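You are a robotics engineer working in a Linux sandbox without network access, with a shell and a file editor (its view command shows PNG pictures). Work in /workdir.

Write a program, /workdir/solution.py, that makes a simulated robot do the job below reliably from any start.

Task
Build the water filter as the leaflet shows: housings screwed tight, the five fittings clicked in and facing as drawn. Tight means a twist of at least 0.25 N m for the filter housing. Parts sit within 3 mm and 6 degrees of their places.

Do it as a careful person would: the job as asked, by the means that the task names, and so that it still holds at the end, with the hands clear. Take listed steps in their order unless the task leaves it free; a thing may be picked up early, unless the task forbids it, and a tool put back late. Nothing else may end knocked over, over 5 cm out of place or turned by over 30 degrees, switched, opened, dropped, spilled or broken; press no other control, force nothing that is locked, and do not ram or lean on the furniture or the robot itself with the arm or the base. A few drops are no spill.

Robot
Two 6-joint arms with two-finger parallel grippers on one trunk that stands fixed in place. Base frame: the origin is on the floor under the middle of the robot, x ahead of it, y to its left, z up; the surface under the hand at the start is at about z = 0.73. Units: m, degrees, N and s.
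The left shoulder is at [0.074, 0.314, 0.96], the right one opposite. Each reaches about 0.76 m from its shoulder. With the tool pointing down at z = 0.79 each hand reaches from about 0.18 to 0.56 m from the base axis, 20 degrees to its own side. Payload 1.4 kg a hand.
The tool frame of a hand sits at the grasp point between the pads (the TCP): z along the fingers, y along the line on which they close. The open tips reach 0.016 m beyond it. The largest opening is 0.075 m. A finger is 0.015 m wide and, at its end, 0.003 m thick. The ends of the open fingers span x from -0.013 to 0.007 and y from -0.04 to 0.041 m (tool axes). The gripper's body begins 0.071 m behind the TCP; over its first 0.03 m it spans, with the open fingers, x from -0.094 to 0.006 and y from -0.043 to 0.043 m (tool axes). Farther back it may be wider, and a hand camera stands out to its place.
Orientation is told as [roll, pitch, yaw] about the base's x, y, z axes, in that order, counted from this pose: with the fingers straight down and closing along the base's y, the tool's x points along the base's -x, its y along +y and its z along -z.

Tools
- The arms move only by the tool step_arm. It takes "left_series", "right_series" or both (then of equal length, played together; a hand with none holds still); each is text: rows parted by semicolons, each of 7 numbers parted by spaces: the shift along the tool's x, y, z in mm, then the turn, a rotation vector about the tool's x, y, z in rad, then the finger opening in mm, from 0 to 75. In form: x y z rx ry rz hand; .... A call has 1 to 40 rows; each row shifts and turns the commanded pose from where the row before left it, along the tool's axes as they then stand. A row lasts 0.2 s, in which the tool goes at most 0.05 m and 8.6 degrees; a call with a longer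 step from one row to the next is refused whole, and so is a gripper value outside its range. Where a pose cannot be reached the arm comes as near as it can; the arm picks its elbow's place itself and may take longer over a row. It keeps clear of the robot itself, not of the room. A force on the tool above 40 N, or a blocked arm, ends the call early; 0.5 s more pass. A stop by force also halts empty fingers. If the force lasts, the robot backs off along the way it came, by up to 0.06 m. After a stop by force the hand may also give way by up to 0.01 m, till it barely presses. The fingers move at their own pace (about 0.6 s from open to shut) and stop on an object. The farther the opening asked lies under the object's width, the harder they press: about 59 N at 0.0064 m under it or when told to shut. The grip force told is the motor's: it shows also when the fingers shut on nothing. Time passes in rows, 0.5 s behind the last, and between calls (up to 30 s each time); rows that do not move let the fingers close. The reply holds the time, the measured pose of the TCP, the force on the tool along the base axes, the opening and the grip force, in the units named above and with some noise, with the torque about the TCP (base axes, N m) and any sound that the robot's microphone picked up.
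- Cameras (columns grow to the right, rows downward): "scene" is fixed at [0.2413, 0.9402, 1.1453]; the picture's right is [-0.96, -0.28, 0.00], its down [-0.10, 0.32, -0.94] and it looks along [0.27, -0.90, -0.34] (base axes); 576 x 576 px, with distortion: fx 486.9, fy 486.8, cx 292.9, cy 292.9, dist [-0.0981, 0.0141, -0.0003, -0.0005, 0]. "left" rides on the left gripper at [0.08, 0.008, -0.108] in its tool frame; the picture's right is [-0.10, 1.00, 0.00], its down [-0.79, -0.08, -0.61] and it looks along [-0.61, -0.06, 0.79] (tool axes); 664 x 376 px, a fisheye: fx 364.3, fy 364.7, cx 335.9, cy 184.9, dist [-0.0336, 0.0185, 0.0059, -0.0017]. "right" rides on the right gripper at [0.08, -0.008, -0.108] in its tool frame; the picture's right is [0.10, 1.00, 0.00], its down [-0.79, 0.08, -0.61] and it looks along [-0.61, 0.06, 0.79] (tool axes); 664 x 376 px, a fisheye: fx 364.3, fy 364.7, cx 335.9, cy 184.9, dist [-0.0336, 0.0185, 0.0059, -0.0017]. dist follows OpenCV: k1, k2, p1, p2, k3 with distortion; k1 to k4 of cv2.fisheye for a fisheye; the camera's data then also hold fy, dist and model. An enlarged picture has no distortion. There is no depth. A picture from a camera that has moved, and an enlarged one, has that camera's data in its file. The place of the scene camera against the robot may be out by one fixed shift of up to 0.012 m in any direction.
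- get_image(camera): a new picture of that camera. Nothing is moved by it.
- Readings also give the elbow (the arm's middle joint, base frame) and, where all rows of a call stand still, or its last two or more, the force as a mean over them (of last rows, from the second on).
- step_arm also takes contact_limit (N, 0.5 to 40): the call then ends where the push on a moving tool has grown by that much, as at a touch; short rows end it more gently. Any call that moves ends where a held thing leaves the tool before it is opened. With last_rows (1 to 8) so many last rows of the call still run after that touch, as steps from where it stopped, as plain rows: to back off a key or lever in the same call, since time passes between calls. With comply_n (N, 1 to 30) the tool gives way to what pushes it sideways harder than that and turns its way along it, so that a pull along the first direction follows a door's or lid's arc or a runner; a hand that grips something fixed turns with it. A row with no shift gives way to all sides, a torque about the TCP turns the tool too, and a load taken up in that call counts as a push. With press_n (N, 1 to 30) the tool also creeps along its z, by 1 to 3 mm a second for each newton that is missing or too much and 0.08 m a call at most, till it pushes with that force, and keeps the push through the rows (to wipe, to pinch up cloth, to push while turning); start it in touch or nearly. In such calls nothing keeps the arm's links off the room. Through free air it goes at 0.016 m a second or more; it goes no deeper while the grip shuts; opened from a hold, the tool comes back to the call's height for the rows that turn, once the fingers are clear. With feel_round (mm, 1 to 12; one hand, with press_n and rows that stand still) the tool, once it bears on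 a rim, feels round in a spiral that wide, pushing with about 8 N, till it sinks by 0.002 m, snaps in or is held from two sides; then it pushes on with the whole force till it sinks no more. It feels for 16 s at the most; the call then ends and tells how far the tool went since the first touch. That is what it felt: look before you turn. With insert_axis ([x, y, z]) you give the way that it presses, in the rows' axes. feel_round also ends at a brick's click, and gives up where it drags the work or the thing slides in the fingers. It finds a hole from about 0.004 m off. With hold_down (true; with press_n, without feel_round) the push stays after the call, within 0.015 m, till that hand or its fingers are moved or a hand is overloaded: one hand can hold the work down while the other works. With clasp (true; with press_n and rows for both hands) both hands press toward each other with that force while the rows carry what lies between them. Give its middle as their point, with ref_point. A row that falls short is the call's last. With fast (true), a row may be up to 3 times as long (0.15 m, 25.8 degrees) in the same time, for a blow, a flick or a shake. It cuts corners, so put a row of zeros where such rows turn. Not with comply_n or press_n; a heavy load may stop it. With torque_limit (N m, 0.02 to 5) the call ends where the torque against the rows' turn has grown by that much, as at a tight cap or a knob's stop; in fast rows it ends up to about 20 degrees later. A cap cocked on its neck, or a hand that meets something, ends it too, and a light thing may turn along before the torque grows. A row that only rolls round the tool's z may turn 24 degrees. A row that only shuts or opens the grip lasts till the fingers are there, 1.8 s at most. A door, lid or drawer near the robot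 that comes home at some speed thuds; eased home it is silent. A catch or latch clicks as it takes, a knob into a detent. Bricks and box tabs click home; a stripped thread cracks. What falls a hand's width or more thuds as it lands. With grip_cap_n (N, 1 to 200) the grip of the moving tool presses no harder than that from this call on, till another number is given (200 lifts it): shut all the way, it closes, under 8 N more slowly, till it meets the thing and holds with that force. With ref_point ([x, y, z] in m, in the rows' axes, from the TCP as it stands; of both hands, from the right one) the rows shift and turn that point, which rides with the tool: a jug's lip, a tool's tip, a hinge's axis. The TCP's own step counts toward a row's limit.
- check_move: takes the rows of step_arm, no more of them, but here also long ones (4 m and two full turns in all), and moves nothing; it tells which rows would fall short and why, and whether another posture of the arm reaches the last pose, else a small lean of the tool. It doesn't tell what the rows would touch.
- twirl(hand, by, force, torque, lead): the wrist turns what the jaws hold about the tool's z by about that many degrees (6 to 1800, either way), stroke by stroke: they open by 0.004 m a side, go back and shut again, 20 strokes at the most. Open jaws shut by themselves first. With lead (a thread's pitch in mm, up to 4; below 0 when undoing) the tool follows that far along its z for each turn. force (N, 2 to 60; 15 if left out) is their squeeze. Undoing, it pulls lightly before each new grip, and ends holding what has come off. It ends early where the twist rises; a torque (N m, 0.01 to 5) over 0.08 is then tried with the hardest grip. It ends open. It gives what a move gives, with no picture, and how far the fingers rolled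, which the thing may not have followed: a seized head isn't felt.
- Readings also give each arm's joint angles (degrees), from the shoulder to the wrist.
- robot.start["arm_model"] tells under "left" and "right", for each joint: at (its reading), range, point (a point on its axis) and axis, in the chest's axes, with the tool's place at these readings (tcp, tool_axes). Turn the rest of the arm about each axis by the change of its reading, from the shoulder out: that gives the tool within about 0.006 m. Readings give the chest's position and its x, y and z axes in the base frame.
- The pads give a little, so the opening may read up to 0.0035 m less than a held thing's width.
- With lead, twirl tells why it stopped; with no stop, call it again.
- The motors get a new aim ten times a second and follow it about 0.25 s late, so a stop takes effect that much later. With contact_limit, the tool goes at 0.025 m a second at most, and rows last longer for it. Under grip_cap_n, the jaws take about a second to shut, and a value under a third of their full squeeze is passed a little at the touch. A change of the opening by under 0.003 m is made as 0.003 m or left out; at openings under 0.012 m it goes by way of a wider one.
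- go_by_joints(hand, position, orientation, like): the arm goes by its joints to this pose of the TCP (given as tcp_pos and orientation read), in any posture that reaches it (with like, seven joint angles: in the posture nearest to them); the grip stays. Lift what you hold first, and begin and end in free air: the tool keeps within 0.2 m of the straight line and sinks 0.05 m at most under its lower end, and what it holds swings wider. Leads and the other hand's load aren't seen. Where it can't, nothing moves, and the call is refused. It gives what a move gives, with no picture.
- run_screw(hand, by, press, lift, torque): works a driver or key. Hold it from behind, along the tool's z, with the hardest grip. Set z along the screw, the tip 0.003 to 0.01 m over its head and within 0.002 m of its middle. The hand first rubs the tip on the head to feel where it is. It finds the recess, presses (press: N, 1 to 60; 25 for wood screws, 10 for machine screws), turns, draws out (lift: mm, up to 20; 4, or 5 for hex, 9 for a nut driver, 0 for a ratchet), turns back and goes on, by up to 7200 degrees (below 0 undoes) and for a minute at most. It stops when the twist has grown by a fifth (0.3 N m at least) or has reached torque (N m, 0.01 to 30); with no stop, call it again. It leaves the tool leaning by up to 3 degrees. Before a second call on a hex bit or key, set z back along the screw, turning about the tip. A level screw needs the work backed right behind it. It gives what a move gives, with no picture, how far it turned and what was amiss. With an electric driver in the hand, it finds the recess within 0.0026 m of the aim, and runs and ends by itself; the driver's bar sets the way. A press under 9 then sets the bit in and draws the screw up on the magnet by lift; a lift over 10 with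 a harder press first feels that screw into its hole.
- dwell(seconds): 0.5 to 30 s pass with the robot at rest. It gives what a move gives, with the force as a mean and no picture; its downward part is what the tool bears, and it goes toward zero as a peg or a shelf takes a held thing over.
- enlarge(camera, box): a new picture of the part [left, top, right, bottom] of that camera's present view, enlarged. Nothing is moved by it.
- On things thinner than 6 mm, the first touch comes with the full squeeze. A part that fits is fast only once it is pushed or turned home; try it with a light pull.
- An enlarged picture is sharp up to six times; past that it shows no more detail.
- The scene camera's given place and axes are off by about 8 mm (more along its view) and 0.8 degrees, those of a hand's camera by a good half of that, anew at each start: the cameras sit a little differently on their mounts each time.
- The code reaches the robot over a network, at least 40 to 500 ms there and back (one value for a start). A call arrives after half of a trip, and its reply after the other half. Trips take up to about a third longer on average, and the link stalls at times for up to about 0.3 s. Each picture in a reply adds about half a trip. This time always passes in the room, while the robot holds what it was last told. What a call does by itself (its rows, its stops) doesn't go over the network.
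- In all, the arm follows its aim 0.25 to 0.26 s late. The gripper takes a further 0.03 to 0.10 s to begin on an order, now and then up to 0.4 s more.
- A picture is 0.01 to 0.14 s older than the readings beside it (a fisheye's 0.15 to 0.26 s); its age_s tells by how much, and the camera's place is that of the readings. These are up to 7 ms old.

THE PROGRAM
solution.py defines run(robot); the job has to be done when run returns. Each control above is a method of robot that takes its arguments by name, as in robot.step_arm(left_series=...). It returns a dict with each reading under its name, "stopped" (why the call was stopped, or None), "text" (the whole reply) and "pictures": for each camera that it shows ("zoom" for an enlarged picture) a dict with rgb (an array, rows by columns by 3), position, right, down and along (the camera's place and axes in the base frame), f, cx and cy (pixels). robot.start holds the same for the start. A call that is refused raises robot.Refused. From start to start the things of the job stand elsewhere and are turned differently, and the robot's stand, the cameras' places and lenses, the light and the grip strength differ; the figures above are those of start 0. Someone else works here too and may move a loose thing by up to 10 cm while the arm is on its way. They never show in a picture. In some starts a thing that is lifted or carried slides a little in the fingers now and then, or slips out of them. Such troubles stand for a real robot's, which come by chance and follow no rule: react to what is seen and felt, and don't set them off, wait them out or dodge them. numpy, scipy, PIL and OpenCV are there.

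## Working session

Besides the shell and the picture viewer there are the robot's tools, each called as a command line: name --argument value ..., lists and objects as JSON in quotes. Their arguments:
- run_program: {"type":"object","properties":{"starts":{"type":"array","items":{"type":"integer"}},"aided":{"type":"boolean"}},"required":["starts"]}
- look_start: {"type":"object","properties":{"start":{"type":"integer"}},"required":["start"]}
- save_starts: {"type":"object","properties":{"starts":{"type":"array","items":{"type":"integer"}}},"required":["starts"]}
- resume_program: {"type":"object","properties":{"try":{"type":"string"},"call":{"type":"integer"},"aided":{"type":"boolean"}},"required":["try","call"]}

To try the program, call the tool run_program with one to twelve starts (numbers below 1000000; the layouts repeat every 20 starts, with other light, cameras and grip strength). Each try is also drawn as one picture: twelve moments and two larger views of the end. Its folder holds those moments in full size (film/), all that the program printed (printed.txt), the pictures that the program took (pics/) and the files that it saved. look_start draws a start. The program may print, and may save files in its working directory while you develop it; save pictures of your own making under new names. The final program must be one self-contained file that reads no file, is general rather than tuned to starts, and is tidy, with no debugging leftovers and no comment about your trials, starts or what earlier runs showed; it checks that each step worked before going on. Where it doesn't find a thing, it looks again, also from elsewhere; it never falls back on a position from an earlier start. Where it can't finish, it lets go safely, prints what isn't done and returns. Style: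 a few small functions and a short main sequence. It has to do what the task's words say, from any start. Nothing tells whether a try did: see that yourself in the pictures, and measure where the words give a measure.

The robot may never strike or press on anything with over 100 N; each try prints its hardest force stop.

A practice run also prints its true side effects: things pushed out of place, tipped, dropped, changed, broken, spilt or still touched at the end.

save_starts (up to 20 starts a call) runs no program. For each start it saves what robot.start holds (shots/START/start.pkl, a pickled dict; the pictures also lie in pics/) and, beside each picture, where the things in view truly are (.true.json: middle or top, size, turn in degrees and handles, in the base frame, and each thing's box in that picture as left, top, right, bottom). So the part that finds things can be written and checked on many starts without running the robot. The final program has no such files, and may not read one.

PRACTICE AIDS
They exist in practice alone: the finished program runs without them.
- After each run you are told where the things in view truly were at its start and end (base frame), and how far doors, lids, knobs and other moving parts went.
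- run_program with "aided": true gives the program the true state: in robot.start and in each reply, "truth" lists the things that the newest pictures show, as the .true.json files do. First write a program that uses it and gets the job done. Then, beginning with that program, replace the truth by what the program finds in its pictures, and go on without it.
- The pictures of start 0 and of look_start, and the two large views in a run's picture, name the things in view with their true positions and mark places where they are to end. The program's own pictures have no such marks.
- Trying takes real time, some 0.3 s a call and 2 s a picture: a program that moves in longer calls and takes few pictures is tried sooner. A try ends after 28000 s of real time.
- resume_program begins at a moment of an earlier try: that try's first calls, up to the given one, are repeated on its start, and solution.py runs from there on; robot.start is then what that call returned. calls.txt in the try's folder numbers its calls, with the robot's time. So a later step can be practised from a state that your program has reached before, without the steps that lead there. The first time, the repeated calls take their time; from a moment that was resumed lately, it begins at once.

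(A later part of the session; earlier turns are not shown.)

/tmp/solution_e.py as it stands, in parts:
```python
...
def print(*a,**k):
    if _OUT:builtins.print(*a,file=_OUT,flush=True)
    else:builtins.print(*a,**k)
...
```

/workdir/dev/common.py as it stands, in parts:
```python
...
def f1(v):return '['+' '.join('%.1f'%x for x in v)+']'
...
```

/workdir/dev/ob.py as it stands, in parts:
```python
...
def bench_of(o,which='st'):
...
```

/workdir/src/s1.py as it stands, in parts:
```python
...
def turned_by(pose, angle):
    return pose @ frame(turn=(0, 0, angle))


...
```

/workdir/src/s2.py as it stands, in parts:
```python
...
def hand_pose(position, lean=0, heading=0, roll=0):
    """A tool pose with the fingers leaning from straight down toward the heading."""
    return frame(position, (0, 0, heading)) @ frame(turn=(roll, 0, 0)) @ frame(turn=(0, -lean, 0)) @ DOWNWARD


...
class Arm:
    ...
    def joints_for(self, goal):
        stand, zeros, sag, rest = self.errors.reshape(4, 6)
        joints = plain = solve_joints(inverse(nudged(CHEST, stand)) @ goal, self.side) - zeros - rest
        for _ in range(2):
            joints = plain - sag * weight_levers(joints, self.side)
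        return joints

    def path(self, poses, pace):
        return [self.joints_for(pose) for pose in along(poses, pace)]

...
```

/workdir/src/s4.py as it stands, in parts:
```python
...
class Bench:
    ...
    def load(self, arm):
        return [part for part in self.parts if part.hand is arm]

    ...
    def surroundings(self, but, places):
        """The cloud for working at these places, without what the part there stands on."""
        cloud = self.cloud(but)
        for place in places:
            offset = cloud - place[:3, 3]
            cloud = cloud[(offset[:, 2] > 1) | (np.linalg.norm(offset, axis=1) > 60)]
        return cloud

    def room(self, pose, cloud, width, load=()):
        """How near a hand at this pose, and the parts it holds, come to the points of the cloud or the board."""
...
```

View /workdir/runs/048_start1/film.png

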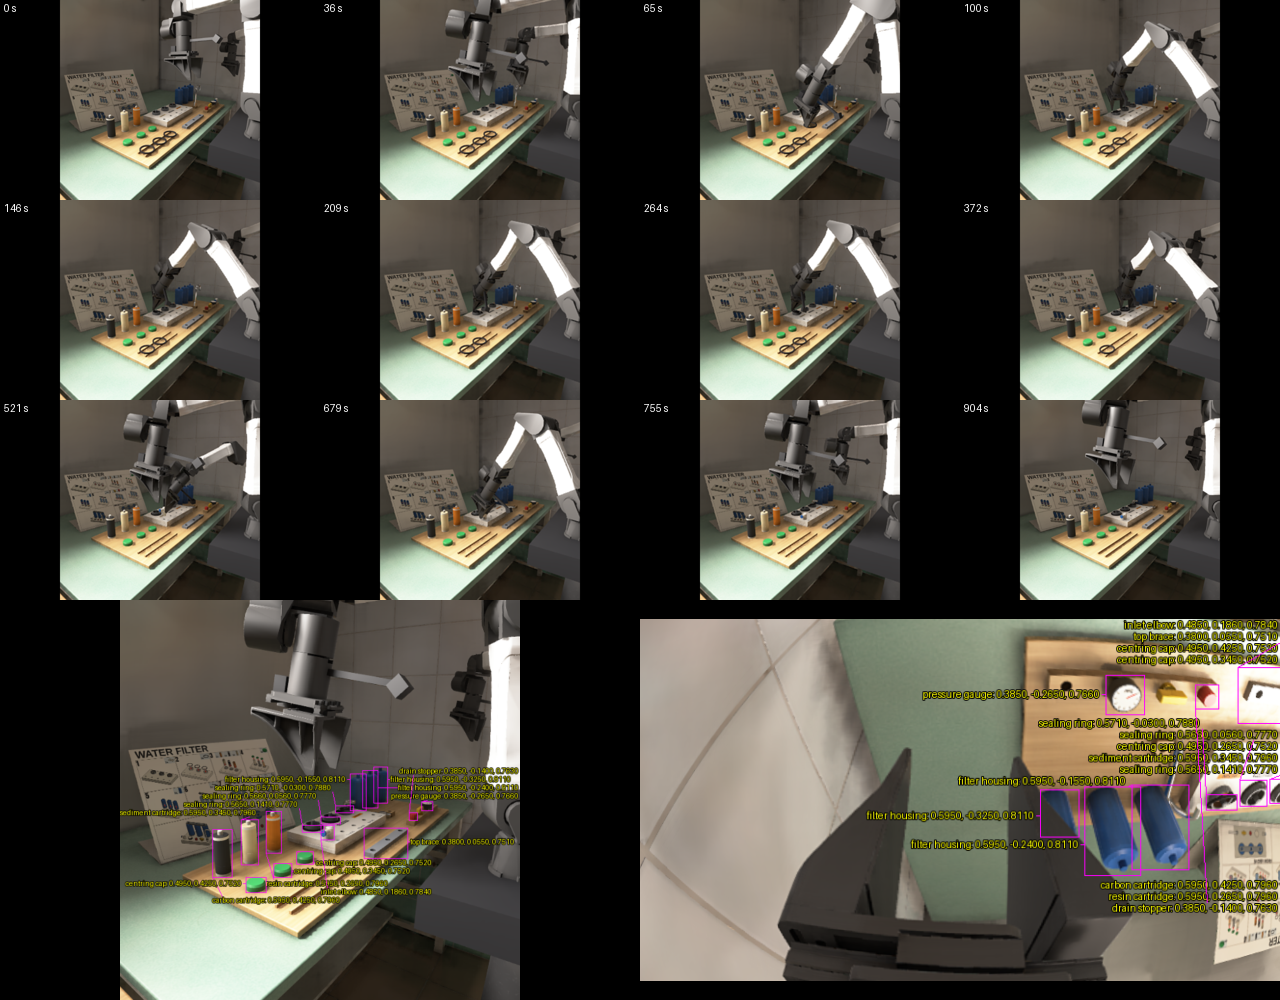

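View /tmp/m.png

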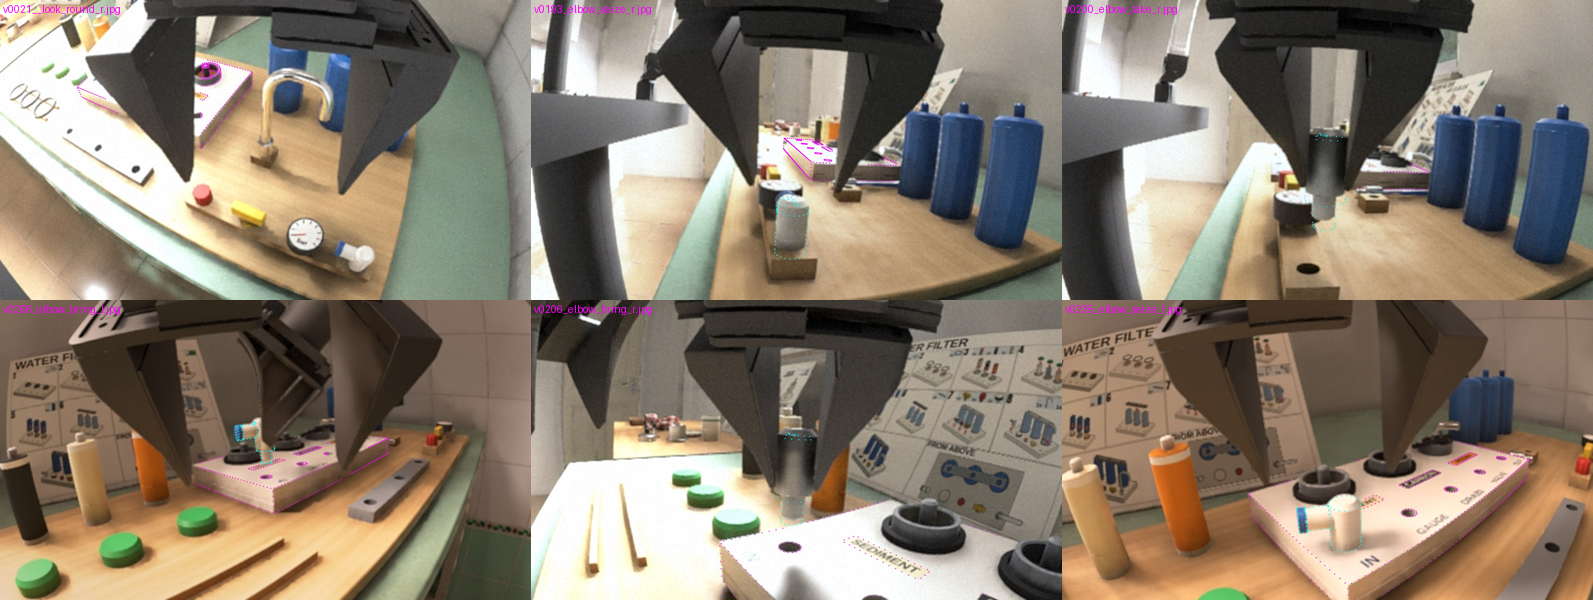

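```bash
cd /workdir; sed -n '160,230p' runs/048_start4/out.txt | cut -c1-220; grep -h "  down" runs/047_*/out.txt runs/048_*/out.txt | awk '{split($3,a,"/"); split(a[1],b,","); print $2, b[3], a[3]}' | sort | uniq -c | sort -k2 -n | tail -40
```

```text
    push 374 -4 [1.5 0.9 5.5 0.2 -0.5 0.0]
 379 enter b0.97 [-1.3 2.3 -0.5] [0.0 -0.1 0.1] tap 0.80 d[0.6 -0.9 -0.8] at[-47.5 -122.5 18.7 -0.2 2.2 -1.1]  w10.9
    rub 383 [-0.6 0.4 -0.1 0.5 0.3 -0.0]
    push 385 -4 [0.3 0.0 0.8 0.2 -0.1 0.2]
    push 388 -4 [-0.3 0.6 0.7 0.5 0.2 0.3]
OFF tap -8
    ~ 389 trial -23 [-1.0 0.5 0.7] M 0.05 w10.9
 391 click_in b0.98 [0.0 -0.1 0.1] [0.4 -0.7 -0.5] tap 0.79 d[-0.3 0.3 1.0] at[-45.0 -122.2 2.4 -0.0 0.4 -9.3]  w74.9
    push 393 -10 [0.8 0.6 -0.5 -0.4 -0.4 -0.1]
 395 click_in b0.96 [0.0 -0.1 0.1] [0.1 -0.2 -0.0] tap 0.89 d[0.2 0.6 -0.8] at[-44.9 -120.9 1.7 0.0 -0.3 -7.9]  w74.9
    push 397 -24 [0.5 1.0 -0.3 -0.2 -0.2 0.1]
 399 click_in b0.98 [0.0 -0.0 0.1] [0.1 -0.1 -0.0] tap 0.86 d[-0.0 -0.1 0.2] at[-44.7 -121.4 1.7 -0.2 -0.4 -7.9]  w74.9
  # 400  {'heard': 'snap'}
    push 401 -28 [0.5 0.3 -1.7 -0.1 -0.2 -0.3] snap
 405 leave b0.99 [-0.3 0.3 -0.3] tap 0.70 d[0.1 0.1 -0.2] at[-45.4 -121.9 -0.2 0.0 0.3 -6.1]  w26.0
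STEP fit_fitting_tap call 406 t920 cpu56
HOLD tap right z 122 lean 45 head 90 spin 0 mark -14.8
 409 seize b0.87 [-0.4 -2.7 0.1] tap 0.80 d[0.1 0.1 -0.3] at[-45.3 -121.8 -0.5 0.3 -0.4 -6.1]  w56.9
TOUCH -8.7
    ~ 415 turn_square 94 [-9.8 0.9 0.2] M -1.04 w11.4
    ~ 416 turn_square 96 [-12.0 0.7 0.2] M -1.09 w11.4
    ~ 417 turn_square 98 [-13.2 0.5 0.1] M -1.18 w12.0
    ~ 418 turn_square 100 [-14.9 -0.1 0.1] M -1.18 w12.2
    ~ 419 turn_square 102 [-16.6 -0.8 0.1] M -1.13 w12.5
    ~ 420 turn_square 104 [-17.6 -1.6 0.0] M -1.15 w13.0
  # 421  {'right hand out of reach, approached as far as the arm can': 'row 4 (row 4: joint 4 at its end (1 is at the shoulder); short by 0.006 m and 2.0 degrees)'}
Trying again: the right arm was held up (row 4 (row 4: joint 4 at its end (1 is at the shoulder); short by 0.006 m and 2.0 degrees)).
  # 427  {'right hand out of reach, approached as far as the arm can': 'row 3 (row 3: joint 4 at its end (1 is at the shoulder); short by 0.006 m and 0.0 degrees)'}
  # 430  {'right hand out of reach, approached as far as the arm can': 'row 4 (row 4: joint 4 at its end (1 is at the shoulder); short by 0.005 m and 0.0 degrees)'}
GAVE UP no free way for the right hand
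Traceback (most recent call last):
  File "solution.py", line 1575, in do
    return step(bench, part)
  File "solution.py", line 1545, in fit_fitting
    turn_square(bench, part)
    ~~~~~~~~~~~^^^^^^^^^^^^^
  File "solution.py", line 1502, in turn_square
    part.hand.move(carried_to(part, turned_by(goal, way * beyond)), pace=12, free=False)
    ~~~~~~~~~~~~~~^^^^^^^^^^^^^^^^^^^^^^^^^^^^^^^^^^^^^^^^^^^^^^^^^^^^^^^^^^^^^^^^^^^^^^
  File "solution.py", line 1725, in move
    mv(a,*g,**k);tag=sys._getframe(1).f_code.co_name
    ~~^^^^^^^^^^
  File "solution.py", line 543, in move
    self.follow(self.path([self.pose, *goals], pace) or [self.joints], free)
    ~~~~~~~~~~~^^^^^^^^^^^^^^^^^^^^^^^^^^^^^^^^^^^^^^^^^^^^^^^^^^^^^^^^^^^^^
  File "solution.py", line 536, in follow
    self.drive(aims + [aims[-1]] * 2 + [last + self.bias] * free, rest=0)
    ~~~~~~~~~~^^^^^^^^^^^^^^^^^^^^^^^^^^^^^^^^^^^^^^^^^^^^^^^^^^^^^^^^^^^
  File "solution.py", line 523, in drive
    raise Stopped(f"the {self.name} arm was held up ({halted(reply)})")
<run_path>.Stopped: the right arm was held up (row 4 (row 4: joint 4 at its end (1 is at the shoulder); short by 0.006 m and 2.0 degrees))

During handling of the above exception, another exception occurred:

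Traceback (most recent call last):
  File "solution.py", line 1783, in trial
    p.hand.move(carried_to(p,raised(p.goal,2.5)),free=False);click_in(b,p);p.socket=s;do(b,fit_fitting,p);print('FINAL',n,b.sounds,tr(b,p))
                                                                                      ~~^^^^^^^^^^^^^^^^^
  File "solution.py", line 1750, in do
    return d(b,step,part)
  File "solution.py", line 1580, in do
    clear_hands(bench)
    ~~~~~~~~~~~^^^^^^^
  File "solution.py", line 1568, in clear_hands
    bench.park(arm)
    ~~~~~~~~~~^^^^^
  File "solution.py", line 992, in park
    self.travel(arm, rest)
    ~~~~~~~~~~~^^^^^^^^^^^
  File "solution.py", line 958, in travel
    raise Trouble(f"no free way for the {arm.name} hand")
```

```bash
cd /workdir; cat dev/e24.py 2>/dev/null | head -40; ls dev; grep -n "rub\|down" runs/047_start1/out.txt | head -50
```

```text
def trial(robot):
    global DRAG
    b=Bench(robot);P=known(b);parts=b.parts;b.parts=[];look_round(b,VIEWS[:3]);b.parts=parts;rng=np.random.default_rng(int(robot.start['left_tcp_pos'][0]*1e4))
    for n in('valve','gauge','elbow','tap'):
      try:
        p=P[n];hold=choose_hold(b,p,p.goal,35,spin_cost=15);take(b,p,hold);a=hold.arm;goal=turned_by(p.goal,hold.spin);mouth=raised(goal,14)
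        arms=bring(b,p,goal);a.move(raised(a.pose,18),pace=4)
        for k in range(12):
            depth,N,DRAG=((1.5,2.5,.5),(.7,2.5,.5),(1.5,1.6,.7))[k%3]
            a.lower(carried_to(p,raised(mouth,8)),10)
            if k%3==0:b.observe(arms,[p])
            m=frame((*rng.uniform(-1.5,1.5,2),0))@mouth;off=zigzag(a,2.5);H=frame(turn=(0,0,-a.side*a.joints[0]));out=[]
            a.settle(frame(off[0])@carried_to(p,raised(m,2.5)),(1.3,1.3,2),8);ok=0
            for f in range(0,len(off)-1,12):
                a.rub(carried_to(p,raised(m,-depth)),m[:3,3],off[f:f+13],N);out.append(f1(carry(inverse(H),carry(p.pose,(0,0,-14))-carry(m,(0,0,-14)))))
                if height_over(p,m)<-3:ok=1;break
            print('ZZ',n,k%3,ok,'off',f1(carry(inverse(H),mouth[:3,3]-m[:3,3])[:2]),*out);a.ease();a.move(raised(a.pose,18 if ok else 10),pace=4)
        DRAG=.5;enter(b,p,mouth,arms);p.home=raised(goal,2.5);a.push(carried_to(p,p.home),goal[:3,3],4)
        if hold.spin:leave(b,p,p.home)
        if n=='tap':do(b,click_in,p);do(b,face_by_touch,p)
        elif p.hand:leave(b,p,p.home)
      except Trouble as t:print('GAVE UP',t);clear_hands(b)
    a=b.right;b.park(b.left);a.opening=OPEN
    for x,y,z,l,h in[(-70,-30,170,5,0),(-50,-130,150,15,60),(-110,-60,100,35,20)]:
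        try:b.travel(a,P['tap'].goal@hand_pose((x,y,z),l,h));b.observe([a])
        except Trouble as t:print('VIEW',x,t)
base.py
blk.py
blk2.py
blk3.py
cal1.py
cal2.pkl
cal2.py
common.py
crop.py
dbg.py
e1.py
e10.py
e11.py
e12.py
e13.py
e14.py
e15.py
e16.py
e17.py
e18.py
e19.py
e2.py
e20.py
e21.py
e22.py
e23.py
e24.py
e25.py
e26.py
e3.py
e4.py
e5.py
e6.py
e7.py
e8.py
e9.py
elb2.py
fake.py
fing.py
geo.py
hooks.py
mk.sh
mont.py
mounts.pkl
o.sh
ob.py
off.py
ov.py
pfit.py
plot.py
replay.py
steps.py
sub.py
sum.sh
sv.py
sv2.py
sv3.py
t4.py
t5.py
t6.py
t7.py
tap2.py
tap3.py
tapfit.py
tapscan.py
trace.py
vis.py
15:    rub 46 [-3.8 1.8 13.0 0.2 1.0 -0.1]
16:    rub 48 [-5.2 -2.7 12.4 -0.1 1.0 -0.5]
18:    down False T34,85,11/-124.0/18
19:    rub 54 [-3.4 0.9 13.3 0.2 1.1 -0.1]
20:    rub 56 [-4.3 -3.8 12.9 -0.1 1.0 -0.6]
22:    down False T34,85,11/-124.0/17
23:    rub 62 [-4.7 1.1 12.9 0.3 0.9 -0.2]
24:    rub 64 [-4.7 -0.1 9.9 0.2 1.0 -0.2]
26:    down False T34,85,11/-124.0/17
27:    rub 70 [-2.8 0.5 13.3 0.2 0.8 0.0]
28:    rub 72 [-4.1 -1.9 12.9 -0.2 0.9 -0.2]
30:    down False T34,85,11/-126.0/15
31:    rub 78 [-4.7 -0.5 13.1 0.1 0.8 -0.2]
32:    rub 80 [-4.7 -1.6 12.6 -0.0 0.7 -0.2]
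34:    down False T34,85,11/-126.0/15
35:    rub 85 [-3.9 1.4 13.1 0.3 0.9 -0.1]
36:    rub 87 [-3.9 1.3 9.4 0.1 0.7 0.1]
38:    down False T34,85,11/-124.0/18
39:    rub 93 [-2.1 1.5 13.7 0.4 0.5 0.1]
40:    rub 95 [-2.5 1.4 13.1 0.3 0.6 0.2]
42:    down True T34,85,2/-127.0/0
49:    rub 120 [-3.2 2.8 12.9 0.6 1.1 0.1]
50:    rub 122 [-5.9 4.5 3.2 0.8 1.6 0.2]
52:    down True T36,0,2/-118.0/0
59:    rub 148 [-3.9 0.6 13.3 0.5 0.8 0.1]
60:    rub 150 [-5.4 3.7 3.4 0.8 1.4 0.1]
62:    down True T34,-85,2/-130.0/0
```

```bash
cd /workdir; export OMP_NUM_THREADS=1; cat dev/ob.py; cat dev/e25.py; cat dev/sub.py; cat dev/sum.sh
```

```text
import sys,pickle,glob,numpy as np,cv2
sys.path.insert(0,'/workdir')
import solution as S
from solution import *
ST=pickle.load(open('/workdir/shots/7/start.pkl','rb'))
class R0:
    start=ST;n=0
def arm_of(d):
    a=Arm(R0,d['name'],[]);a.__dict__.update(d);a.weight=weight_levers(a.joints,a.side);return a
def pics_of(o,which='after'):
    out=[]
    for name,data,png in zip(o['arms'],o['data'],o['png']):
        a=arm_of(o[which]['arms'][0 if name=='left' else 1]);p=Picture(dict(data,rgb=cv2.imdecode(png,1)),a.pose@a.mount);p.blockers=[(gripper(round(a.width)),a.pose,2)];p.arm=a;out.append(p)
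    return out
def bench_of(o,which='st'):
    b=Bench(R0);P=known(b)
    for a,d in zip(b.arms,o[which]['arms']):a.__dict__.update(d);a.weight=weight_levers(a.joints,a.side)
    b.parts=[]
    for n,d in o[which]['parts'].items():
        p=P.get(n) or Part(n,BRACE if n.endswith('b') else HOUSING);p.__dict__.update(d);P[n]=p;b.parts.append(p)
        if p.hand:p.hand=getattr(b,p.hand)
    for name,data,png in zip(o['arms'],o['data'],o['png']):
        a=getattr(b,name);a.picture=lambda a=a,data=data,png=png:Picture(dict(data,rgb=cv2.imdecode(png,1)),a.pose@a.mount)
    return b,P,[getattr(b,n) for n in o['arms']]
def show(items,cols=3,size=260,half=90):
    ims=[]
    for p,sets,c,txt in items:
        u=p.project(carry(inverse(p.pose),c));k=size/2/half
        M=np.array([[-k,0,size/2+k*u[0]],[0,-k,size/2+k*u[1]]]);im=cv2.warpAffine(np.ascontiguousarray(p.data['rgb'][...,::-1]),M,(size,size),flags=cv2.INTER_CUBIC)
        for e,pose in sets:
            for v in p.project(carry(inverse(p.pose)@pose,e[:,:3])):cv2.circle(im,tuple(np.round((M@np.r_[v,1])*16).astype(int).tolist()),10,(255,0,255),-1,cv2.LINE_AA,4)
        cv2.putText(im,txt,(2,12),0,.4,(0,0,255),1);ims.append(im)
    while len(ims)%cols:ims.append(0*ims[0])
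    cv2.imwrite('/tmp/m.png',np.vstack([np.hstack(ims[i:i+cols]) for i in range(0,len(ims),cols)]))
exec(open('/workdir/dev/pfit.py').read())
def survey(d,limit=10):
    """re-runs the first survey's observations with the present code"""
    obs=[o for o in pickle.load(open(d+'/obs.pkl','rb'))[:limit] if o['tag']=='look_round'];pics=[];last={};sh=[]
    for o in obs:
        b,P,(a,)=bench_of(o);b.parts=[]
        if a.name in last:
            a.errors,a.doubt,j=last[a.name];a.forget(np.abs(a.joints-j).max())
        pics+=S._obs(b,[a]);last[a.name]=a.errors,a.doubt,a.joints;sh.append('%.2f'%b.base.share)
    return b,pics,sh
def trial(robot):
    b=Bench(robot);P=known(b);parts=b.parts;b.parts=[];look_round(b,VIEWS[:2]);b.parts=parts
    for k in range(3):b.parts.append(Part('phantom%d'%k,HOUSING,COLLARS[k],raised(COLLARS[k],5)))
    p=P['tap'];do(b,start_fitting,p);do(b,click_in,p);G=p.goal
    def ang(a):
        x,y=(a.pose[:3,3]-G[:3,3])[:2];return np.degrees(np.arctan2(x,-y))
    K={'A':replace(TAP,squeeze=200),'B':replace(SPOUT,squeeze=55),'C':replace(SPOUT,squeeze=55,grips=[(-54,0,124)])}
    def touch():
        p.kind=SPOUT;h=choose_hold(b,p,G,0,spin_cost=np.inf);seize(b,p,h);a=h.arm;u=ang(a);a.ease();v=ang(a);leave(b,p,turned_by(G,v));print('TOUCH %.1f %.1f'%(u,v));return v
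    now=touch();k0=int(robot.start['left_tcp_pos'][0]*1e4)%3
    for m in('ABCABC'[k0:k0+4]):
      try:
        p.kind=K[m];p.place=turned_by(G,now);h=choose_hold(b,p,p.place,0,spin_cost=np.inf);seize(b,p,h);a=h.arm;a.ease();S0=a.pose;sg=-np.sign(now);out=[]
        for lead in(0,4,8,12,16):
            if lead:a.move(G@frame(turn=(0,0,sg*lead))@inverse(G)@S0,pace=12,free=False)
            out.append('%d: y%.1f a%.1f M%.2f'%(lead,between(S0,a.pose)[5],ang(a),a.reply[a.name+'_moment'][2]))
        a.ease();y=between(S0,a.pose)[5];print('METHOD',m,'from %.1f'%now,*out,'eased y%.1f a%.1f'%(y,ang(a)),f1(between(S0,a.pose)),'w%.1f'%a.width,sep=' | ')
        leave(b,p,turned_by(G,now+y));now=touch()
      except Trouble as t:print('GAVE UP',t);p.home=G;clear_hands(b)
    a=b.right;b.park(b.left);a.opening=OPEN
    for x,y,z,l,h in[(-70,-30,170,5,0),(-50,-130,150,15,60)]:
        try:b.travel(a,P['tap'].goal@hand_pose((x,y,z),l,h));b.observe([a])
        except Trouble as t:print('VIEW',x,t)
def sub(f,a,b):
    f='/workdir/'+f;s=open(f).read();assert s.count(a)==1,(f,a,s.count(a));open(f,'w').write(s.replace(a,b))
def cut(f,a,b,new):
    f='/workdir/'+f;s=open(f).read();i=s.index(a);j=s.index(b,i+1) if b else len(s);open(f,'w').write(s[:i]+new+s[j:])
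#!/bin/bash
# per step: observations before entering / rubs, snap force, true yaw at leave
for d in /workdir/runs/$1*; do echo ${d##*/} $(awk '/^STEP (start|fit_)/{if(s&&(e>1||r>3))printf "%s:%d/%d ",s,e,r; s=$2;sub(/.*_/,"",s);e=0;r=0} / enter /{e++} /rub/{r++} /push.*snap/{printf "F%d ",-$3} END{if(e>1||r>3)printf "%s:%d/%d",s,e,r}' $d/out.txt) $(tail -1 $d/out.txt); grep -E '^(Trying|Given|GAVE|FINAL|VIEW|Traceback)|Error|stopped' $d/out.txt | cut -c1-${2:-130}; done
```

```bash
cd /workdir; export OMP_NUM_THREADS=1; grep -h "METHOD\|TOUCH" runs/046_*/out.txt | cut -c1-260 | head -60; cat > /tmp/t2.py <<'E'
import sys;sys.path.insert(0,'/workdir/dev')
from ob import *
obs=pickle.load(open('runs/048_start4/obs.pkl','rb'))
o=[o for o in obs if o['tag']=='seize'][-1]
b,P,_=bench_of(o,'after');G=P['tap'].goal;a=b.right
cloud=b.surroundings([P['tap']],[G])
for grip in[(-56,0,122),(-54,0,124),(-66,0,106),(-60,0,116)]:
  for lean in (30,45,55,65,75):
    print(grip,lean,*[f1(a.joints_for(turned_by(G,90+t)@hand_pose(grip,lean))[[3,4,5]])+'%.0f'%b.room(turned_by(G,90+t)@hand_pose(grip,lean),cloud,27) for t in(-16,0,16)])
E
python3 /tmp/t2.py
```

```text
TOUCH -0.9 -0.2
METHOD B from -0.2 0: y0.0 a-1.0 M0.02 4: y3.4 a-0.6 M-0.23 8: y6.6 a-0.6 M-0.31 12: y10.2 a-0.4 M-0.45 16: y13.2 a0.9 M-0.58 eased y12.4 a0.9 [2.1 -2.1 0.0 -0.3 4.6 12.4] w11.8
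TOUCH 2.1 1.2
METHOD C from 1.2 0: y0.0 a0.3 M0.06 4: y-1.3 a0.1 M0.56 8: y-3.1 a0.0 M1.00 12: y-11.8 a-8.8 M0.07 16: y-15.8 a-13.2 M0.02 eased y-15.8 a-13.2 [-12.4 2.3 1.0 0.0 -0.7 -15.8] w10.4
TOUCH -15.1 -15.5
METHOD A from -15.5 0: y0.0 a-117.5 M0.00 4: y3.6 a-112.2 M-0.09 8: y7.8 a-89.7 M-0.02 12: y11.7 a-105.3 M-0.06 16: y15.8 a-106.4 M-0.08 eased y15.9 a-112.4 [0.0 -0.4 0.0 -0.0 0.0 15.9] w10.9
TOUCH 1.2 1.1
METHOD B from 1.1 0: y0.0 a2.2 M0.05 4: y-4.2 a-1.4 M0.04 8: y-8.1 a-5.0 M0.04 12: y-12.2 a-9.3 M0.04 16: y-16.4 a-12.7 M0.05 eased y-16.2 a-13.0 [-16.9 2.1 0.3 -0.3 0.1 -16.2] w10.9
TOUCH -12.5 -12.2
TOUCH 0.7 0.5
METHOD B from 0.5 0: y0.0 a0.7 M-0.03 4: y-3.9 a0.2 M0.12 8: y-7.4 a-0.4 M0.28 12: y-10.5 a-0.9 M0.47 16: y-13.2 a-5.0 M0.63 eased y-12.9 a-4.4 [-5.9 1.6 -0.5 0.2 -3.4 -12.9] w11.5
TOUCH -2.5 -2.6
METHOD C from -2.6 0: y0.0 a-3.0 M0.05 4: y2.0 a-3.2 M-0.42 8: y3.9 a-3.4 M-0.79 12: y5.9 a-3.5 M-1.19 16: y8.7 a-0.4 M-1.25 eased y6.9 a-2.1 [0.9 0.4 -0.4 0.4 7.2 6.9] w11.2
TOUCH -1.5 -1.5
METHOD B from -1.5 0: y0.0 a-2.0 M0.01 4: y3.5 a-1.7 M-0.15 8: y7.0 a-1.3 M-0.27 12: y10.7 a-0.2 M-0.37 16: y13.2 a1.4 M-0.57 eased y13.2 a1.2 [3.6 -0.9 0.3 -0.7 4.6 13.2] w11.9
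TOUCH 2.7 1.7
METHOD C from 1.7 0: y0.0 a0.8 M-0.12 4: y-1.8 a0.4 M0.42 8: y-3.1 a0.0 M0.95 12: y-5.4 a-2.8 M1.27 16: y-15.2 a-12.5 M0.05 eased y-15.0 a-13.6 [-13.2 4.7 1.4 -0.1 -1.0 -15.0] w10.2
TOUCH -12.8 -12.8
METHOD A from -12.8 0: y0.0 a-88.9 M0.02 4: y4.0 a-90.9 M-0.08 8: y7.7 a-86.3 M-0.10 12: y11.9 a-87.0 M-0.07 16: y16.0 a-71.7 M-0.06 eased y16.0 a-86.1 [-1.1 -0.2 -0.6 0.1 -0.2 16.0] w10.9
TOUCH 8.5 8.3
METHOD B from 8.3 0: y0.0 a7.6 M-0.01 4: y-3.8 a4.1 M0.08 8: y-7.9 a-0.2 M0.09 12: y-11.6 a-4.7 M0.04 16: y-15.7 a-7.5 M0.06 eased y-15.7 a-7.4 [-17.8 -0.0 -0.3 0.3 0.2 -15.7] w10.9
TOUCH -6.2 -7.1
TOUCH -0.2 -0.3
METHOD C from -0.3 0: y0.0 a-0.2 M-0.02 4: y1.7 a-0.3 M-0.45 8: y3.5 a-0.5 M-0.93 12: y5.6 a-0.2 M-1.25 16: y15.6 a11.0 M0.01 eased y15.6 a10.9 [10.5 1.7 -0.1 -0.2 1.2 15.6] w10.6
METHOD A from -0.3 0: y0.0 a-76.7 M-0.04 4: y3.8 a-63.8 M-0.46 8: y8.0 a-44.1 M-0.45 12: y11.8 a-27.1 M-0.50 16: y15.2 a-8.4 M-0.56 eased y15.9 a-1.3 [5.4 -4.8 1.2 0.1 -2.6 15.9] w10.9
TOUCH 14.9 14.6
(-56, 0, 122) 30 [50.5 65.6 -51.6]69 [65.6 61.4 -70.7]55 [86.0 60.0 -89.7]45
(-56, 0, 122) 45 [34.0 52.1 -51.0]64 [57.6 46.3 -73.5]53 [89.2 45.3 -96.4]24
(-56, 0, 122) 55 [21.4 43.0 -48.7]61 [52.6 36.1 -75.0]49 [95.2 35.8 -102.8]9
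(-56, 0, 122) 65 [5.5 34.2 -43.5]63 [47.6 25.8 -75.9]45 [110.1 26.9 -112.3]5
(-56, 0, 122) 75 [-17.0 26.3 -33.0]33 [41.2 15.7 -75.5]41 [125.5 19.2 -128.9]5
(-54, 0, 124) 30 [51.0 65.6 -51.4]68 [66.0 61.4 -70.5]55 [86.4 60.0 -89.4]45
(-54, 0, 124) 45 [34.3 52.2 -50.8]63 [57.7 46.3 -73.2]52 [89.4 45.2 -96.1]24
(-54, 0, 124) 55 [21.6 43.2 -48.4]60 [52.6 36.1 -74.6]49 [95.1 35.8 -102.4]12
(-54, 0, 124) 65 [5.6 34.4 -43.1]62 [47.3 25.9 -75.4]46 [109.2 26.8 -111.8]5
(-54, 0, 124) 75 [-17.0 26.5 -32.6]35 [40.5 15.7 -74.6]41 [125.2 19.1 -128.4]5
(-66, 0, 106) 30 [47.1 65.3 -52.7]66 [62.6 61.2 -72.1]58 [82.9 60.0 -91.0]35
(-66, 0, 106) 45 [31.3 51.6 -52.4]72 [55.6 46.1 -75.2]48 [87.3 45.4 -98.0]15
(-66, 0, 106) 55 [19.2 42.4 -50.3]68 [51.5 35.8 -77.1]45 [94.2 36.1 -104.7]6
(-66, 0, 106) 65 [3.8 33.4 -45.4]42 [47.8 25.6 -78.9]41 [112.6 27.4 -114.6]5
(-66, 0, 106) 75 [-18.4 25.2 -35.0]25 [44.2 15.4 -80.3]37 [126.0 19.9 -131.5]5
(-60, 0, 116) 30 [49.2 65.5 -52.1]73 [64.5 61.3 -71.3]56 [84.8 60.0 -90.2]41
(-60, 0, 116) 45 [33.0 51.9 -51.6]68 [56.8 46.2 -74.2]51 [88.5 45.3 -97.1]19
(-60, 0, 116) 55 [20.6 42.8 -49.3]65 [52.2 36.0 -75.8]46 [94.8 35.9 -103.5]6
(-60, 0, 116) 65 [4.9 33.9 -44.2]53 [47.7 25.7 -77.1]41 [111.0 27.1 -113.2]5
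(-60, 0, 116) 75 [-17.5 25.8 -33.7]29 [42.5 15.6 -77.4]39 [125.7 19.5 -130.0]5
```

```bash
cd /workdir; grep -n "^def press_ring" -A22 runs/047_start1/solution.py | head -60; grep -n "^def fit_ring" -A22 runs/047_start1/solution.py; for s in 2 4 5 6 23; do echo == $s; grep "WEDGE\|  down\|rub" runs/047_start$s/out.txt | awk '/rub/{printf "%s ",$5} /down|WEDGE/{print}' | head -24; done
```

```text
1312:def press_ring(bench, part, arm, collar):
1313-    """A falling ring may wedge at a slant or hang on the rim.
1314-    Wipe it off the rim with the opening fingers, and press it down with them astride the collar."""
1315-    for turn in (0, 0, 25, -25, 0, 40, -40, 0):
1316-        astride = turned_by(collar, turn) @ hand_pose((2, 0, 0), 32) @ frame(-FINGERTIP)
1317-        if leeway(arm.joints_for(raised(astride, 26))) < 4:
1318-            continue
1319-        arm.opening = 42
1320-        arm.settle(raised(astride, 24), (2.5, 1.5, 3), 14)
1321-        arm.rub(astride, collar[:3, 3], np.outer((24, 20, 17, 15), (0, 0, 1)), 1)
1322-        arm.grip(51)
1323-        arm.rub(astride, collar[:3, 3], np.outer((15, 12, 9, 7, 6), (0, 0, 1)), 4)
1324-        arm.ease()
1325-        arm.move(raised(astride, 22), backed(raised(astride, 12)), pace=6)
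1326-        if ring_is_down(part, *bench.observe([arm])):
1327-            return
1328-    raise Trouble(f"the {part.name} is not seated")
1329-
1330-
1331-def fit_on_peg(bench, part):
1332-    """Stand a cartridge on its spigot, or a cap on its cartridge."""
1333-    marks, goal = [other for other in bench.beneath(part) if other.kind is not RING], part.goal
1334-    for cartridge in marks:
1275:def fit_ring(bench, part):
1276-    """The ring is barely wider than its collar: hook its free side over the rim, pull it tight and let it fall."""
1277-    hold = choose_hold(bench, part, raised(part.goal, RING.mouth), 25, roll=20)
1278-    take(bench, part, hold)
1279-    arm, heading = hold.arm, yaw_of(hold.grasp)
1280-    collar = turned_by(part.socket, heading + hold.spin)
1281-
1282-    def hooked(pull, height, tilt):
1283-        ring = collar @ frame((0, pull - 22.85, RING.mouth + height), (tilt, 0, 0)) @ frame((0, 23.7, 0))
1284-        return carried_to(part, turned_by(ring, -heading))
1285-    bench.travel(arm, hooked(-7, 18, 20))
1286-    for _ in range(6):
1287-        check_grip(part)
1288-        bench.observe([arm], [part])
1289-        arm.settle(hooked(-7, -6, 20), (1, 2.5, 1.5), 22)
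1290-        arm.move(hooked(9, -6, 20), pace=3, free=False)
1291-        fingertip = carry(inverse(part.place), FINGERTIP)[2]
1292-        arm.move(hooked(9, -5.5 - fingertip, 7), pace=3, free=False)
1293-        bench.observe([arm], [part])
1294-        aside, ahead = (inverse(collar) @ part.pose)[:2, 3]
1295-        if abs(aside) < 1.8 and 0.2 < ahead < 4:
1296-            leave(bench, part, part.goal, FIXED)
1297-            return press_ring(bench, part, arm, collar)
== 2
WEDGE 90 T36,86,12/-122.0/20
19.4 1.5     down False T36,93,13/-135.0/21
14.9 WEDGE 0 T38,-2,13/-121.0/21
16.2 15.5     down False T36,-1,12/-118.0/20
14.8 10.5     down False T34,0,10/-118.0/14
14.9 6.3     down True T34,0,2/-116.0/0
WEDGE 90 T38,-83,12/-143.0/20
15.8 12.1     down False T36,-85,11/-143.0/17
14.9 15.0     down False T36,-85,11/-143.0/17
15.2 15.2     down False T36,-85,11/-143.0/17
14.9 15.6     down False T36,-85,11/-143.0/17
== 4
WEDGE 90 T36,87,12/-121.0/20
18.7 4.9     down False T36,90,13/-125.0/21
18.4 -0.4     down False T34,95,13/-130.0/21
14.3 0.3     down False T28,97,13/-138.0/21
19.2 7.4     down False T26,99,13/-133.0/20
14.2 12.8     down False T26,99,12/-133.0/20
14.3 13.6     down False T26,99,12/-133.0/20
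17.6 4.8     down False T26,89,13/-148.0/21
18.8 17.5     down False T26,90,13/-148.0/21
WEDGE 60 T36,1,12/-119.0/19
15.3 10.2     down False T36,0,11/-121.0/17
14.9 11.1     down False T36,0,11/-121.0/17
15.3 13.7     down False T36,-1,11/-121.0/18
14.4 13.7     down False T36,-1,11/-122.0/17
16.8 10.6     down False T36,0,11/-119.0/15
17.5 11.6     down False T36,0,10/-116.0/16
18.9 5.0     down True T34,1,2/-118.0/0
WEDGE -60 T36,-88,13/-130.0/21
18.8 13.6     down False T36,-92,13/-131.0/22
14.9 -0.0     down False T22,-92,13/-109.0/21
14.8 14.0     down False T22,-92,13/-109.0/21
14.7 0.4     down False T22,-85,13/-101.0/21
14.3 -0.2     down False T22,-86,13/-101.0/21
19.4 == 5
WEDGE 0 T38,83,12/-123.0/21
15.6 15.5     down False T36,84,12/-126.0/19
15.1 15.3     down False T36,85,12/-125.0/18
14.9 15.6     down False T36,85,11/-127.0/18
14.6 15.2     down False T36,85,11/-126.0/18
14.6 15.1     down False T36,85,11/-128.0/16
15.1 11.5     down False T36,85,10/-129.0/15
19.5 6.2     down True T34,86,2/-133.0/0
WEDGE 150 T34,2,12/-123.0/20
15.5 13.3     down False T34,1,11/-121.0/17
14.7 12.5     down False T34,1,11/-121.0/17
15.0 15.8     down False T34,1,11/-121.0/17
14.9 15.4     down False T34,1,11/-121.0/17
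15.4 15.3     down False T34,0,11/-118.0/17
15.2 15.8     down False T34,0,10/-116.0/14
16.6 6.5     down True T34,0,2/-118.0/0
WEDGE 90 T38,-83,13/-132.0/21
19.3 1.2     down False T38,-76,13/-143.0/21
14.6 1.2     down False T36,-74,13/-146.0/22
15.0 1.3     down False T36,-74,13/-146.0/22
14.4 1.3     down False T36,-74,13/-146.0/22
== 6
WEDGE 150 T34,86,11/-121.0/18
15.3 15.5     down False T34,85,11/-120.0/18
15.0 13.5     down False T34,85,11/-121.0/17
16.8 15.0     down False T34,85,11/-119.0/16
17.0 15.3     down False T34,85,10/-120.0/13
15.3 15.5     down False T34,85,10/-120.0/13
15.3 12.9     down False T34,85,10/-117.0/15
19.4 15.5     down False T34,85,10/-119.0/12
15.1 5.9     down True T36,85,2/-118.0/0
WEDGE 150 T34,1,11/-119.0/17
14.9 5.9     down True T36,-1,2/-115.0/0
WEDGE 30 T36,-87,12/-138.0/20
15.2 5.8     down True T34,-85,2/-138.0/0
== 23
WEDGE 150 T34,85,9/-120.0/11
14.9 5.7     down True T34,85,2/-121.0/0
WEDGE 150 T34,1,11/-120.0/18
14.6 12.1     down False T34,0,11/-120.0/17
14.7 12.6     down False T34,0,11/-120.0/17
16.1 14.4     down False T34,0,11/-118.0/16
14.9 14.6     down False T34,0,10/-119.0/14
14.5 10.6     down False T34,0,10/-119.0/15
14.5 14.9     down False T34,0,11/-118.0/14
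14.6 12.4     down False T34,1,10/-120.0/16
17.2 14.6     down False T34,0,10/-118.0/14
WEDGE 30 T34,-86,11/-141.0/17
14.4 5.3     down True T34,-84,2/-136.0/0
```

```bash
cd /workdir; for s in 2 4 5 6 23; do echo == $s; grep "WEDGE\|  down\|hook_ring\|Trying\|GAVE" runs/048_start$s/out.txt | awk '/  down/{split($3,a,"/");printf "d%s(%s/%s) ",$2,a[1],a[3];next} / hook_ring b/{printf "H%s ",$(NF-1);next} /~/{next} {print "";printf "%s: ",$0}' | cut -c1-900; echo; done
```

```text
== 2

WEDGE 90 T36,86,11/-119.0/18: d0.23(T34,85,10/12) d0.23(T34,85,10/12) d0.23(T34,85,9/12) d0.23(T34,85,9/11) d0.21(T34,85,9/11) d0.23(T34,85,9/11) d0.27(T34,85,9/11) d0.23(T34,85,9/10) 
Trying again: the ring 1 is not seated.: d0.27(T34,85,9/10) d0.27(T34,85,9/10) d1.00(T34,85,2/0) 
WEDGE -90 T34,-2,12/-121.0/20: d0.33(T32,-2,12/20) d0.33(T32,-3,13/21) HT32,-5,38/-145.0/23 HT34,0,13/-144.0/10 HT30,-3,39/-145.0/23 HT34,0,12/-144.0/11 HT28,-5,43/-144.0/19 HT34,1,17/-143.0/4 HT30,-5,40/-144.0/18 HT34,1,16/-143.0/5 HT28,-8,45/-144.0/20 HT34,0,15/-143.0/6 HT28,-8,45/-144.0/20 HT34,0,16/-143.0/7 
Trying again: the ring 2 does not go over its collar.: HT32,-7,46/-144.0/20 HT36,-2,18/-144.0/5 HT32,-9,42/-145.0/20 HT34,-2,16/-144.0/5 HT30,-8,40/-144.0/20 HT34,0,13/-144.0/9 d1.00(T34,1,2/0) 
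WEDGE 90 T38,-84,12/-138.0/21: 
Trying again: the right arm was held up (row 3 (row 3: the arm would meet the other arm; short by 0.012 m and 1.0 degrees)).: d0.07(T36,-84,12/20) d0.20(T36,-85,10/15) d0.20(T36,-85,10/15) d0.20(T36,-85,10/15) d0.20(T36,-85,10/15) d0.20(T36,-85,10/15) d0.20(T36,-85,10/15) d0.20(T36,-85,10/15) 
Trying again: the ring 3 is not seated.: d0.20(T36,-85,10/15) d0.20(T34,-85,10/15) d1.00(T34,-86,2/0) 
Trying again: the tap is not where it was.: 
GAVE UP not found: tap: 

== 4

WEDGE 90 T36,87,12/-120.0/21: d0.27(T38,88,13/21) d0.27(T38,88,13/21) HT38,91,36/-92.0/33 HT34,85,13/-95.0/11 HT38,93,41/-94.0/26 HT34,85,13/-95.0/11 HT38,94,44/-94.0/21 HT34,85,14/-95.0/9 HT36,95,45/-94.0/22 HT34,85,16/-95.0/10 HT38,94,46/-94.0/21 HT34,85,15/-95.0/10 HT38,94,47/-94.0/22 HT34,85,15/-95.0/10 
Trying again: the ring 1 does not go over its collar.: HT32,79,46/-96.0/20 HT34,85,14/-99.0/6 d1.00(T34,86,2/0) 
WEDGE 60 T36,1,12/-119.0/19: d0.27(T34,0,9/13) d0.27(T34,0,9/12) d0.27(T34,0,9/12) d0.27(T34,0,9/12) d0.27(T34,0,8/12) d0.27(T34,0,8/12) d1.00(T34,1,2/0) 
WEDGE -120 T34,-85,11/-130.0/17: d0.23(T34,-85,10/13) d0.27(T34,-85,9/12) HT30,-88,32/-166.0/35 HT34,-85,12/-173.0/13 HT26,-89,36/-175.0/26 HT34,-84,12/-173.0/9 d1.00(T34,-85,2/0) 
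Trying again: the right arm was held up (row 4 (row 4: joint 4 at its end (1 is at the shoulder); short by 0.006 m and 2.0 degrees)).: 
GAVE UP no free way for the right hand: 
    except Trouble as t:print('GAVE UP',t);clear_hands(b): 

== 5

WEDGE 135 T34,86,11/-124.0/18: d0.80(T34,86,11/17) d0.73(T34,86,11/17) d0.77(T34,85,10/16) d0.70(T34,85,11/16) d0.73(T34,85,10/16) d0.73(T34,85,10/16) d0.70(T34,85,10/15) d0.73(T34,85,10/15) 
Trying again: the ring 1 is not seated.: d0.70(T34,85,10/15) d0.77(T34,85,10/15) d0.80(T34,85,10/15) d0.73(T34,85,10/15) d0.73(T34,85,10/15) d0.80(T34,85,10/15) d0.77(T34,85,10/15) d0.87(T34,85,10/15) 
Trying again: the ring 1 is not seated.: d0.77(T34,85,10/15) d0.80(T34,85,10/15) d0.87(T34,85,10/15) d0.83(T34,85,10/15) d0.80(T34,85,10/14) d0.93(T34,85,10/14) 
WEDGE 45 T38,0,12/-119.0/21: d0.10(T38,-1,12/20) d0.10(T38,-1,12/20) HT40,5,36/-94.0/31 HT40,1,14/-95.0/11 HT40,8,38/-94.0/26 HT36,0,12/-95.0/11 d0.20(T34,0,10/13) d0.20(T34,0,10/13) d0.23(T34,0,10/13) d0.23(T34,0,10/13) d0.23(T34,0,9/13) d0.23(T34,0,9/13) 
Trying again: the ring 2 is not seated.: d0.27(T34,0,9/13) d0.27(T34,0,9/13) d0.27(T34,0,9/12) d0.27(T34,0,9/12) d0.27(T34,0,8/12) d1.00(T34,1,2/0) 
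WEDGE 90 T38,-84,13/-135.0/22: 
Trying again: the right arm was held up (row 2 (row 2: the arm would meet the other arm; short by 0.01 m and 1.0 degrees)).: d0.07(T36,-84,11/18) d0.13(T36,-84,11/18) d1.00(T34,-85,2/0) 
Trying again: the tap is not where it was.: 
GAVE UP not found: tap: 

== 6

WEDGE 45 T38,85,13/-119.0/21: d0.13(T36,84,12/19) d0.13(T36,84,12/19) HT32,79,41/-163.0/26 HT34,85,12/-165.0/15 HT26,80,38/-164.0/25 HT34,85,13/-165.0/10 HT28,79,40/-164.0/23 HT34,85,13/-166.0/9 HT30,78,44/-167.0/23 HT34,85,12/-167.0/10 HT30,78,47/-166.0/24 HT34,85,12/-167.0/10 HT28,79,45/-167.0/24 HT34,85,13/-167.0/9 
Trying again: the ring 1 does not go over its collar.: HT30,78,44/-168.0/20 HT34,85,16/-167.0/6 d1.00(T34,85,2/0) 
WEDGE 45 T38,1,13/-119.0/21: d0.13(T36,-1,12/20) d0.13(T36,-1,12/20) HT30,-6,39/-154.0/27 HT36,0,12/-156.0/12 d1.00(T34,1,2/0) 
WEDGE 45 T38,-88,13/-138.0/21: 
Trying again: the right arm was held up (row 3 (row 3: the arm would meet the other arm; short by 0.008 m and 1.0 degrees)).: d0.50(T38,-88,13/22) d0.50(T36,-88,12/20) HT36,-95,39/-153.0/26 HT32,-77,18/-153.0/4 HT40,-94,41/-154.0/19 HT34,-76,19/-154.0/5 HT38,-92,39/-154.0/19 HT38,-85,18/-155.0/5 HT40,-93,44/-154.0/20 HT34,-84,15/-155.0/6 d1.00(T34,-84,2/0) 
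Trying again: the tap is not in the fingers.: 
GAVE UP not found: tap: 

== 23

WEDGE 45 T38,86,13/-120.0/21: d0.23(T38,88,13/21) d0.23(T38,88,13/21) HT42,93,41/-95.0/22 HT34,85,13/-96.0/8 d1.00(T34,84,2/0) 
WEDGE 135 T36,2,12/-121.0/21: d0.20(T34,1,11/16) d0.43(T34,0,9/10) d0.37(T34,0,9/10) d0.30(T34,0,9/10) d0.37(T34,0,9/9) d0.40(T34,0,9/9) d1.00(T34,0,2/0) 
WEDGE 45 T38,-84,12/-135.0/20: 
Trying again: the right arm was held up (row 1 (row 1: the arm would meet the other arm; short by 0.004 m and 1.0 degrees)).: d1.00(T34,-85,2/0) 
Trying again: the tap is not in the fingers.: 
GAVE UP not found: tap: 
```

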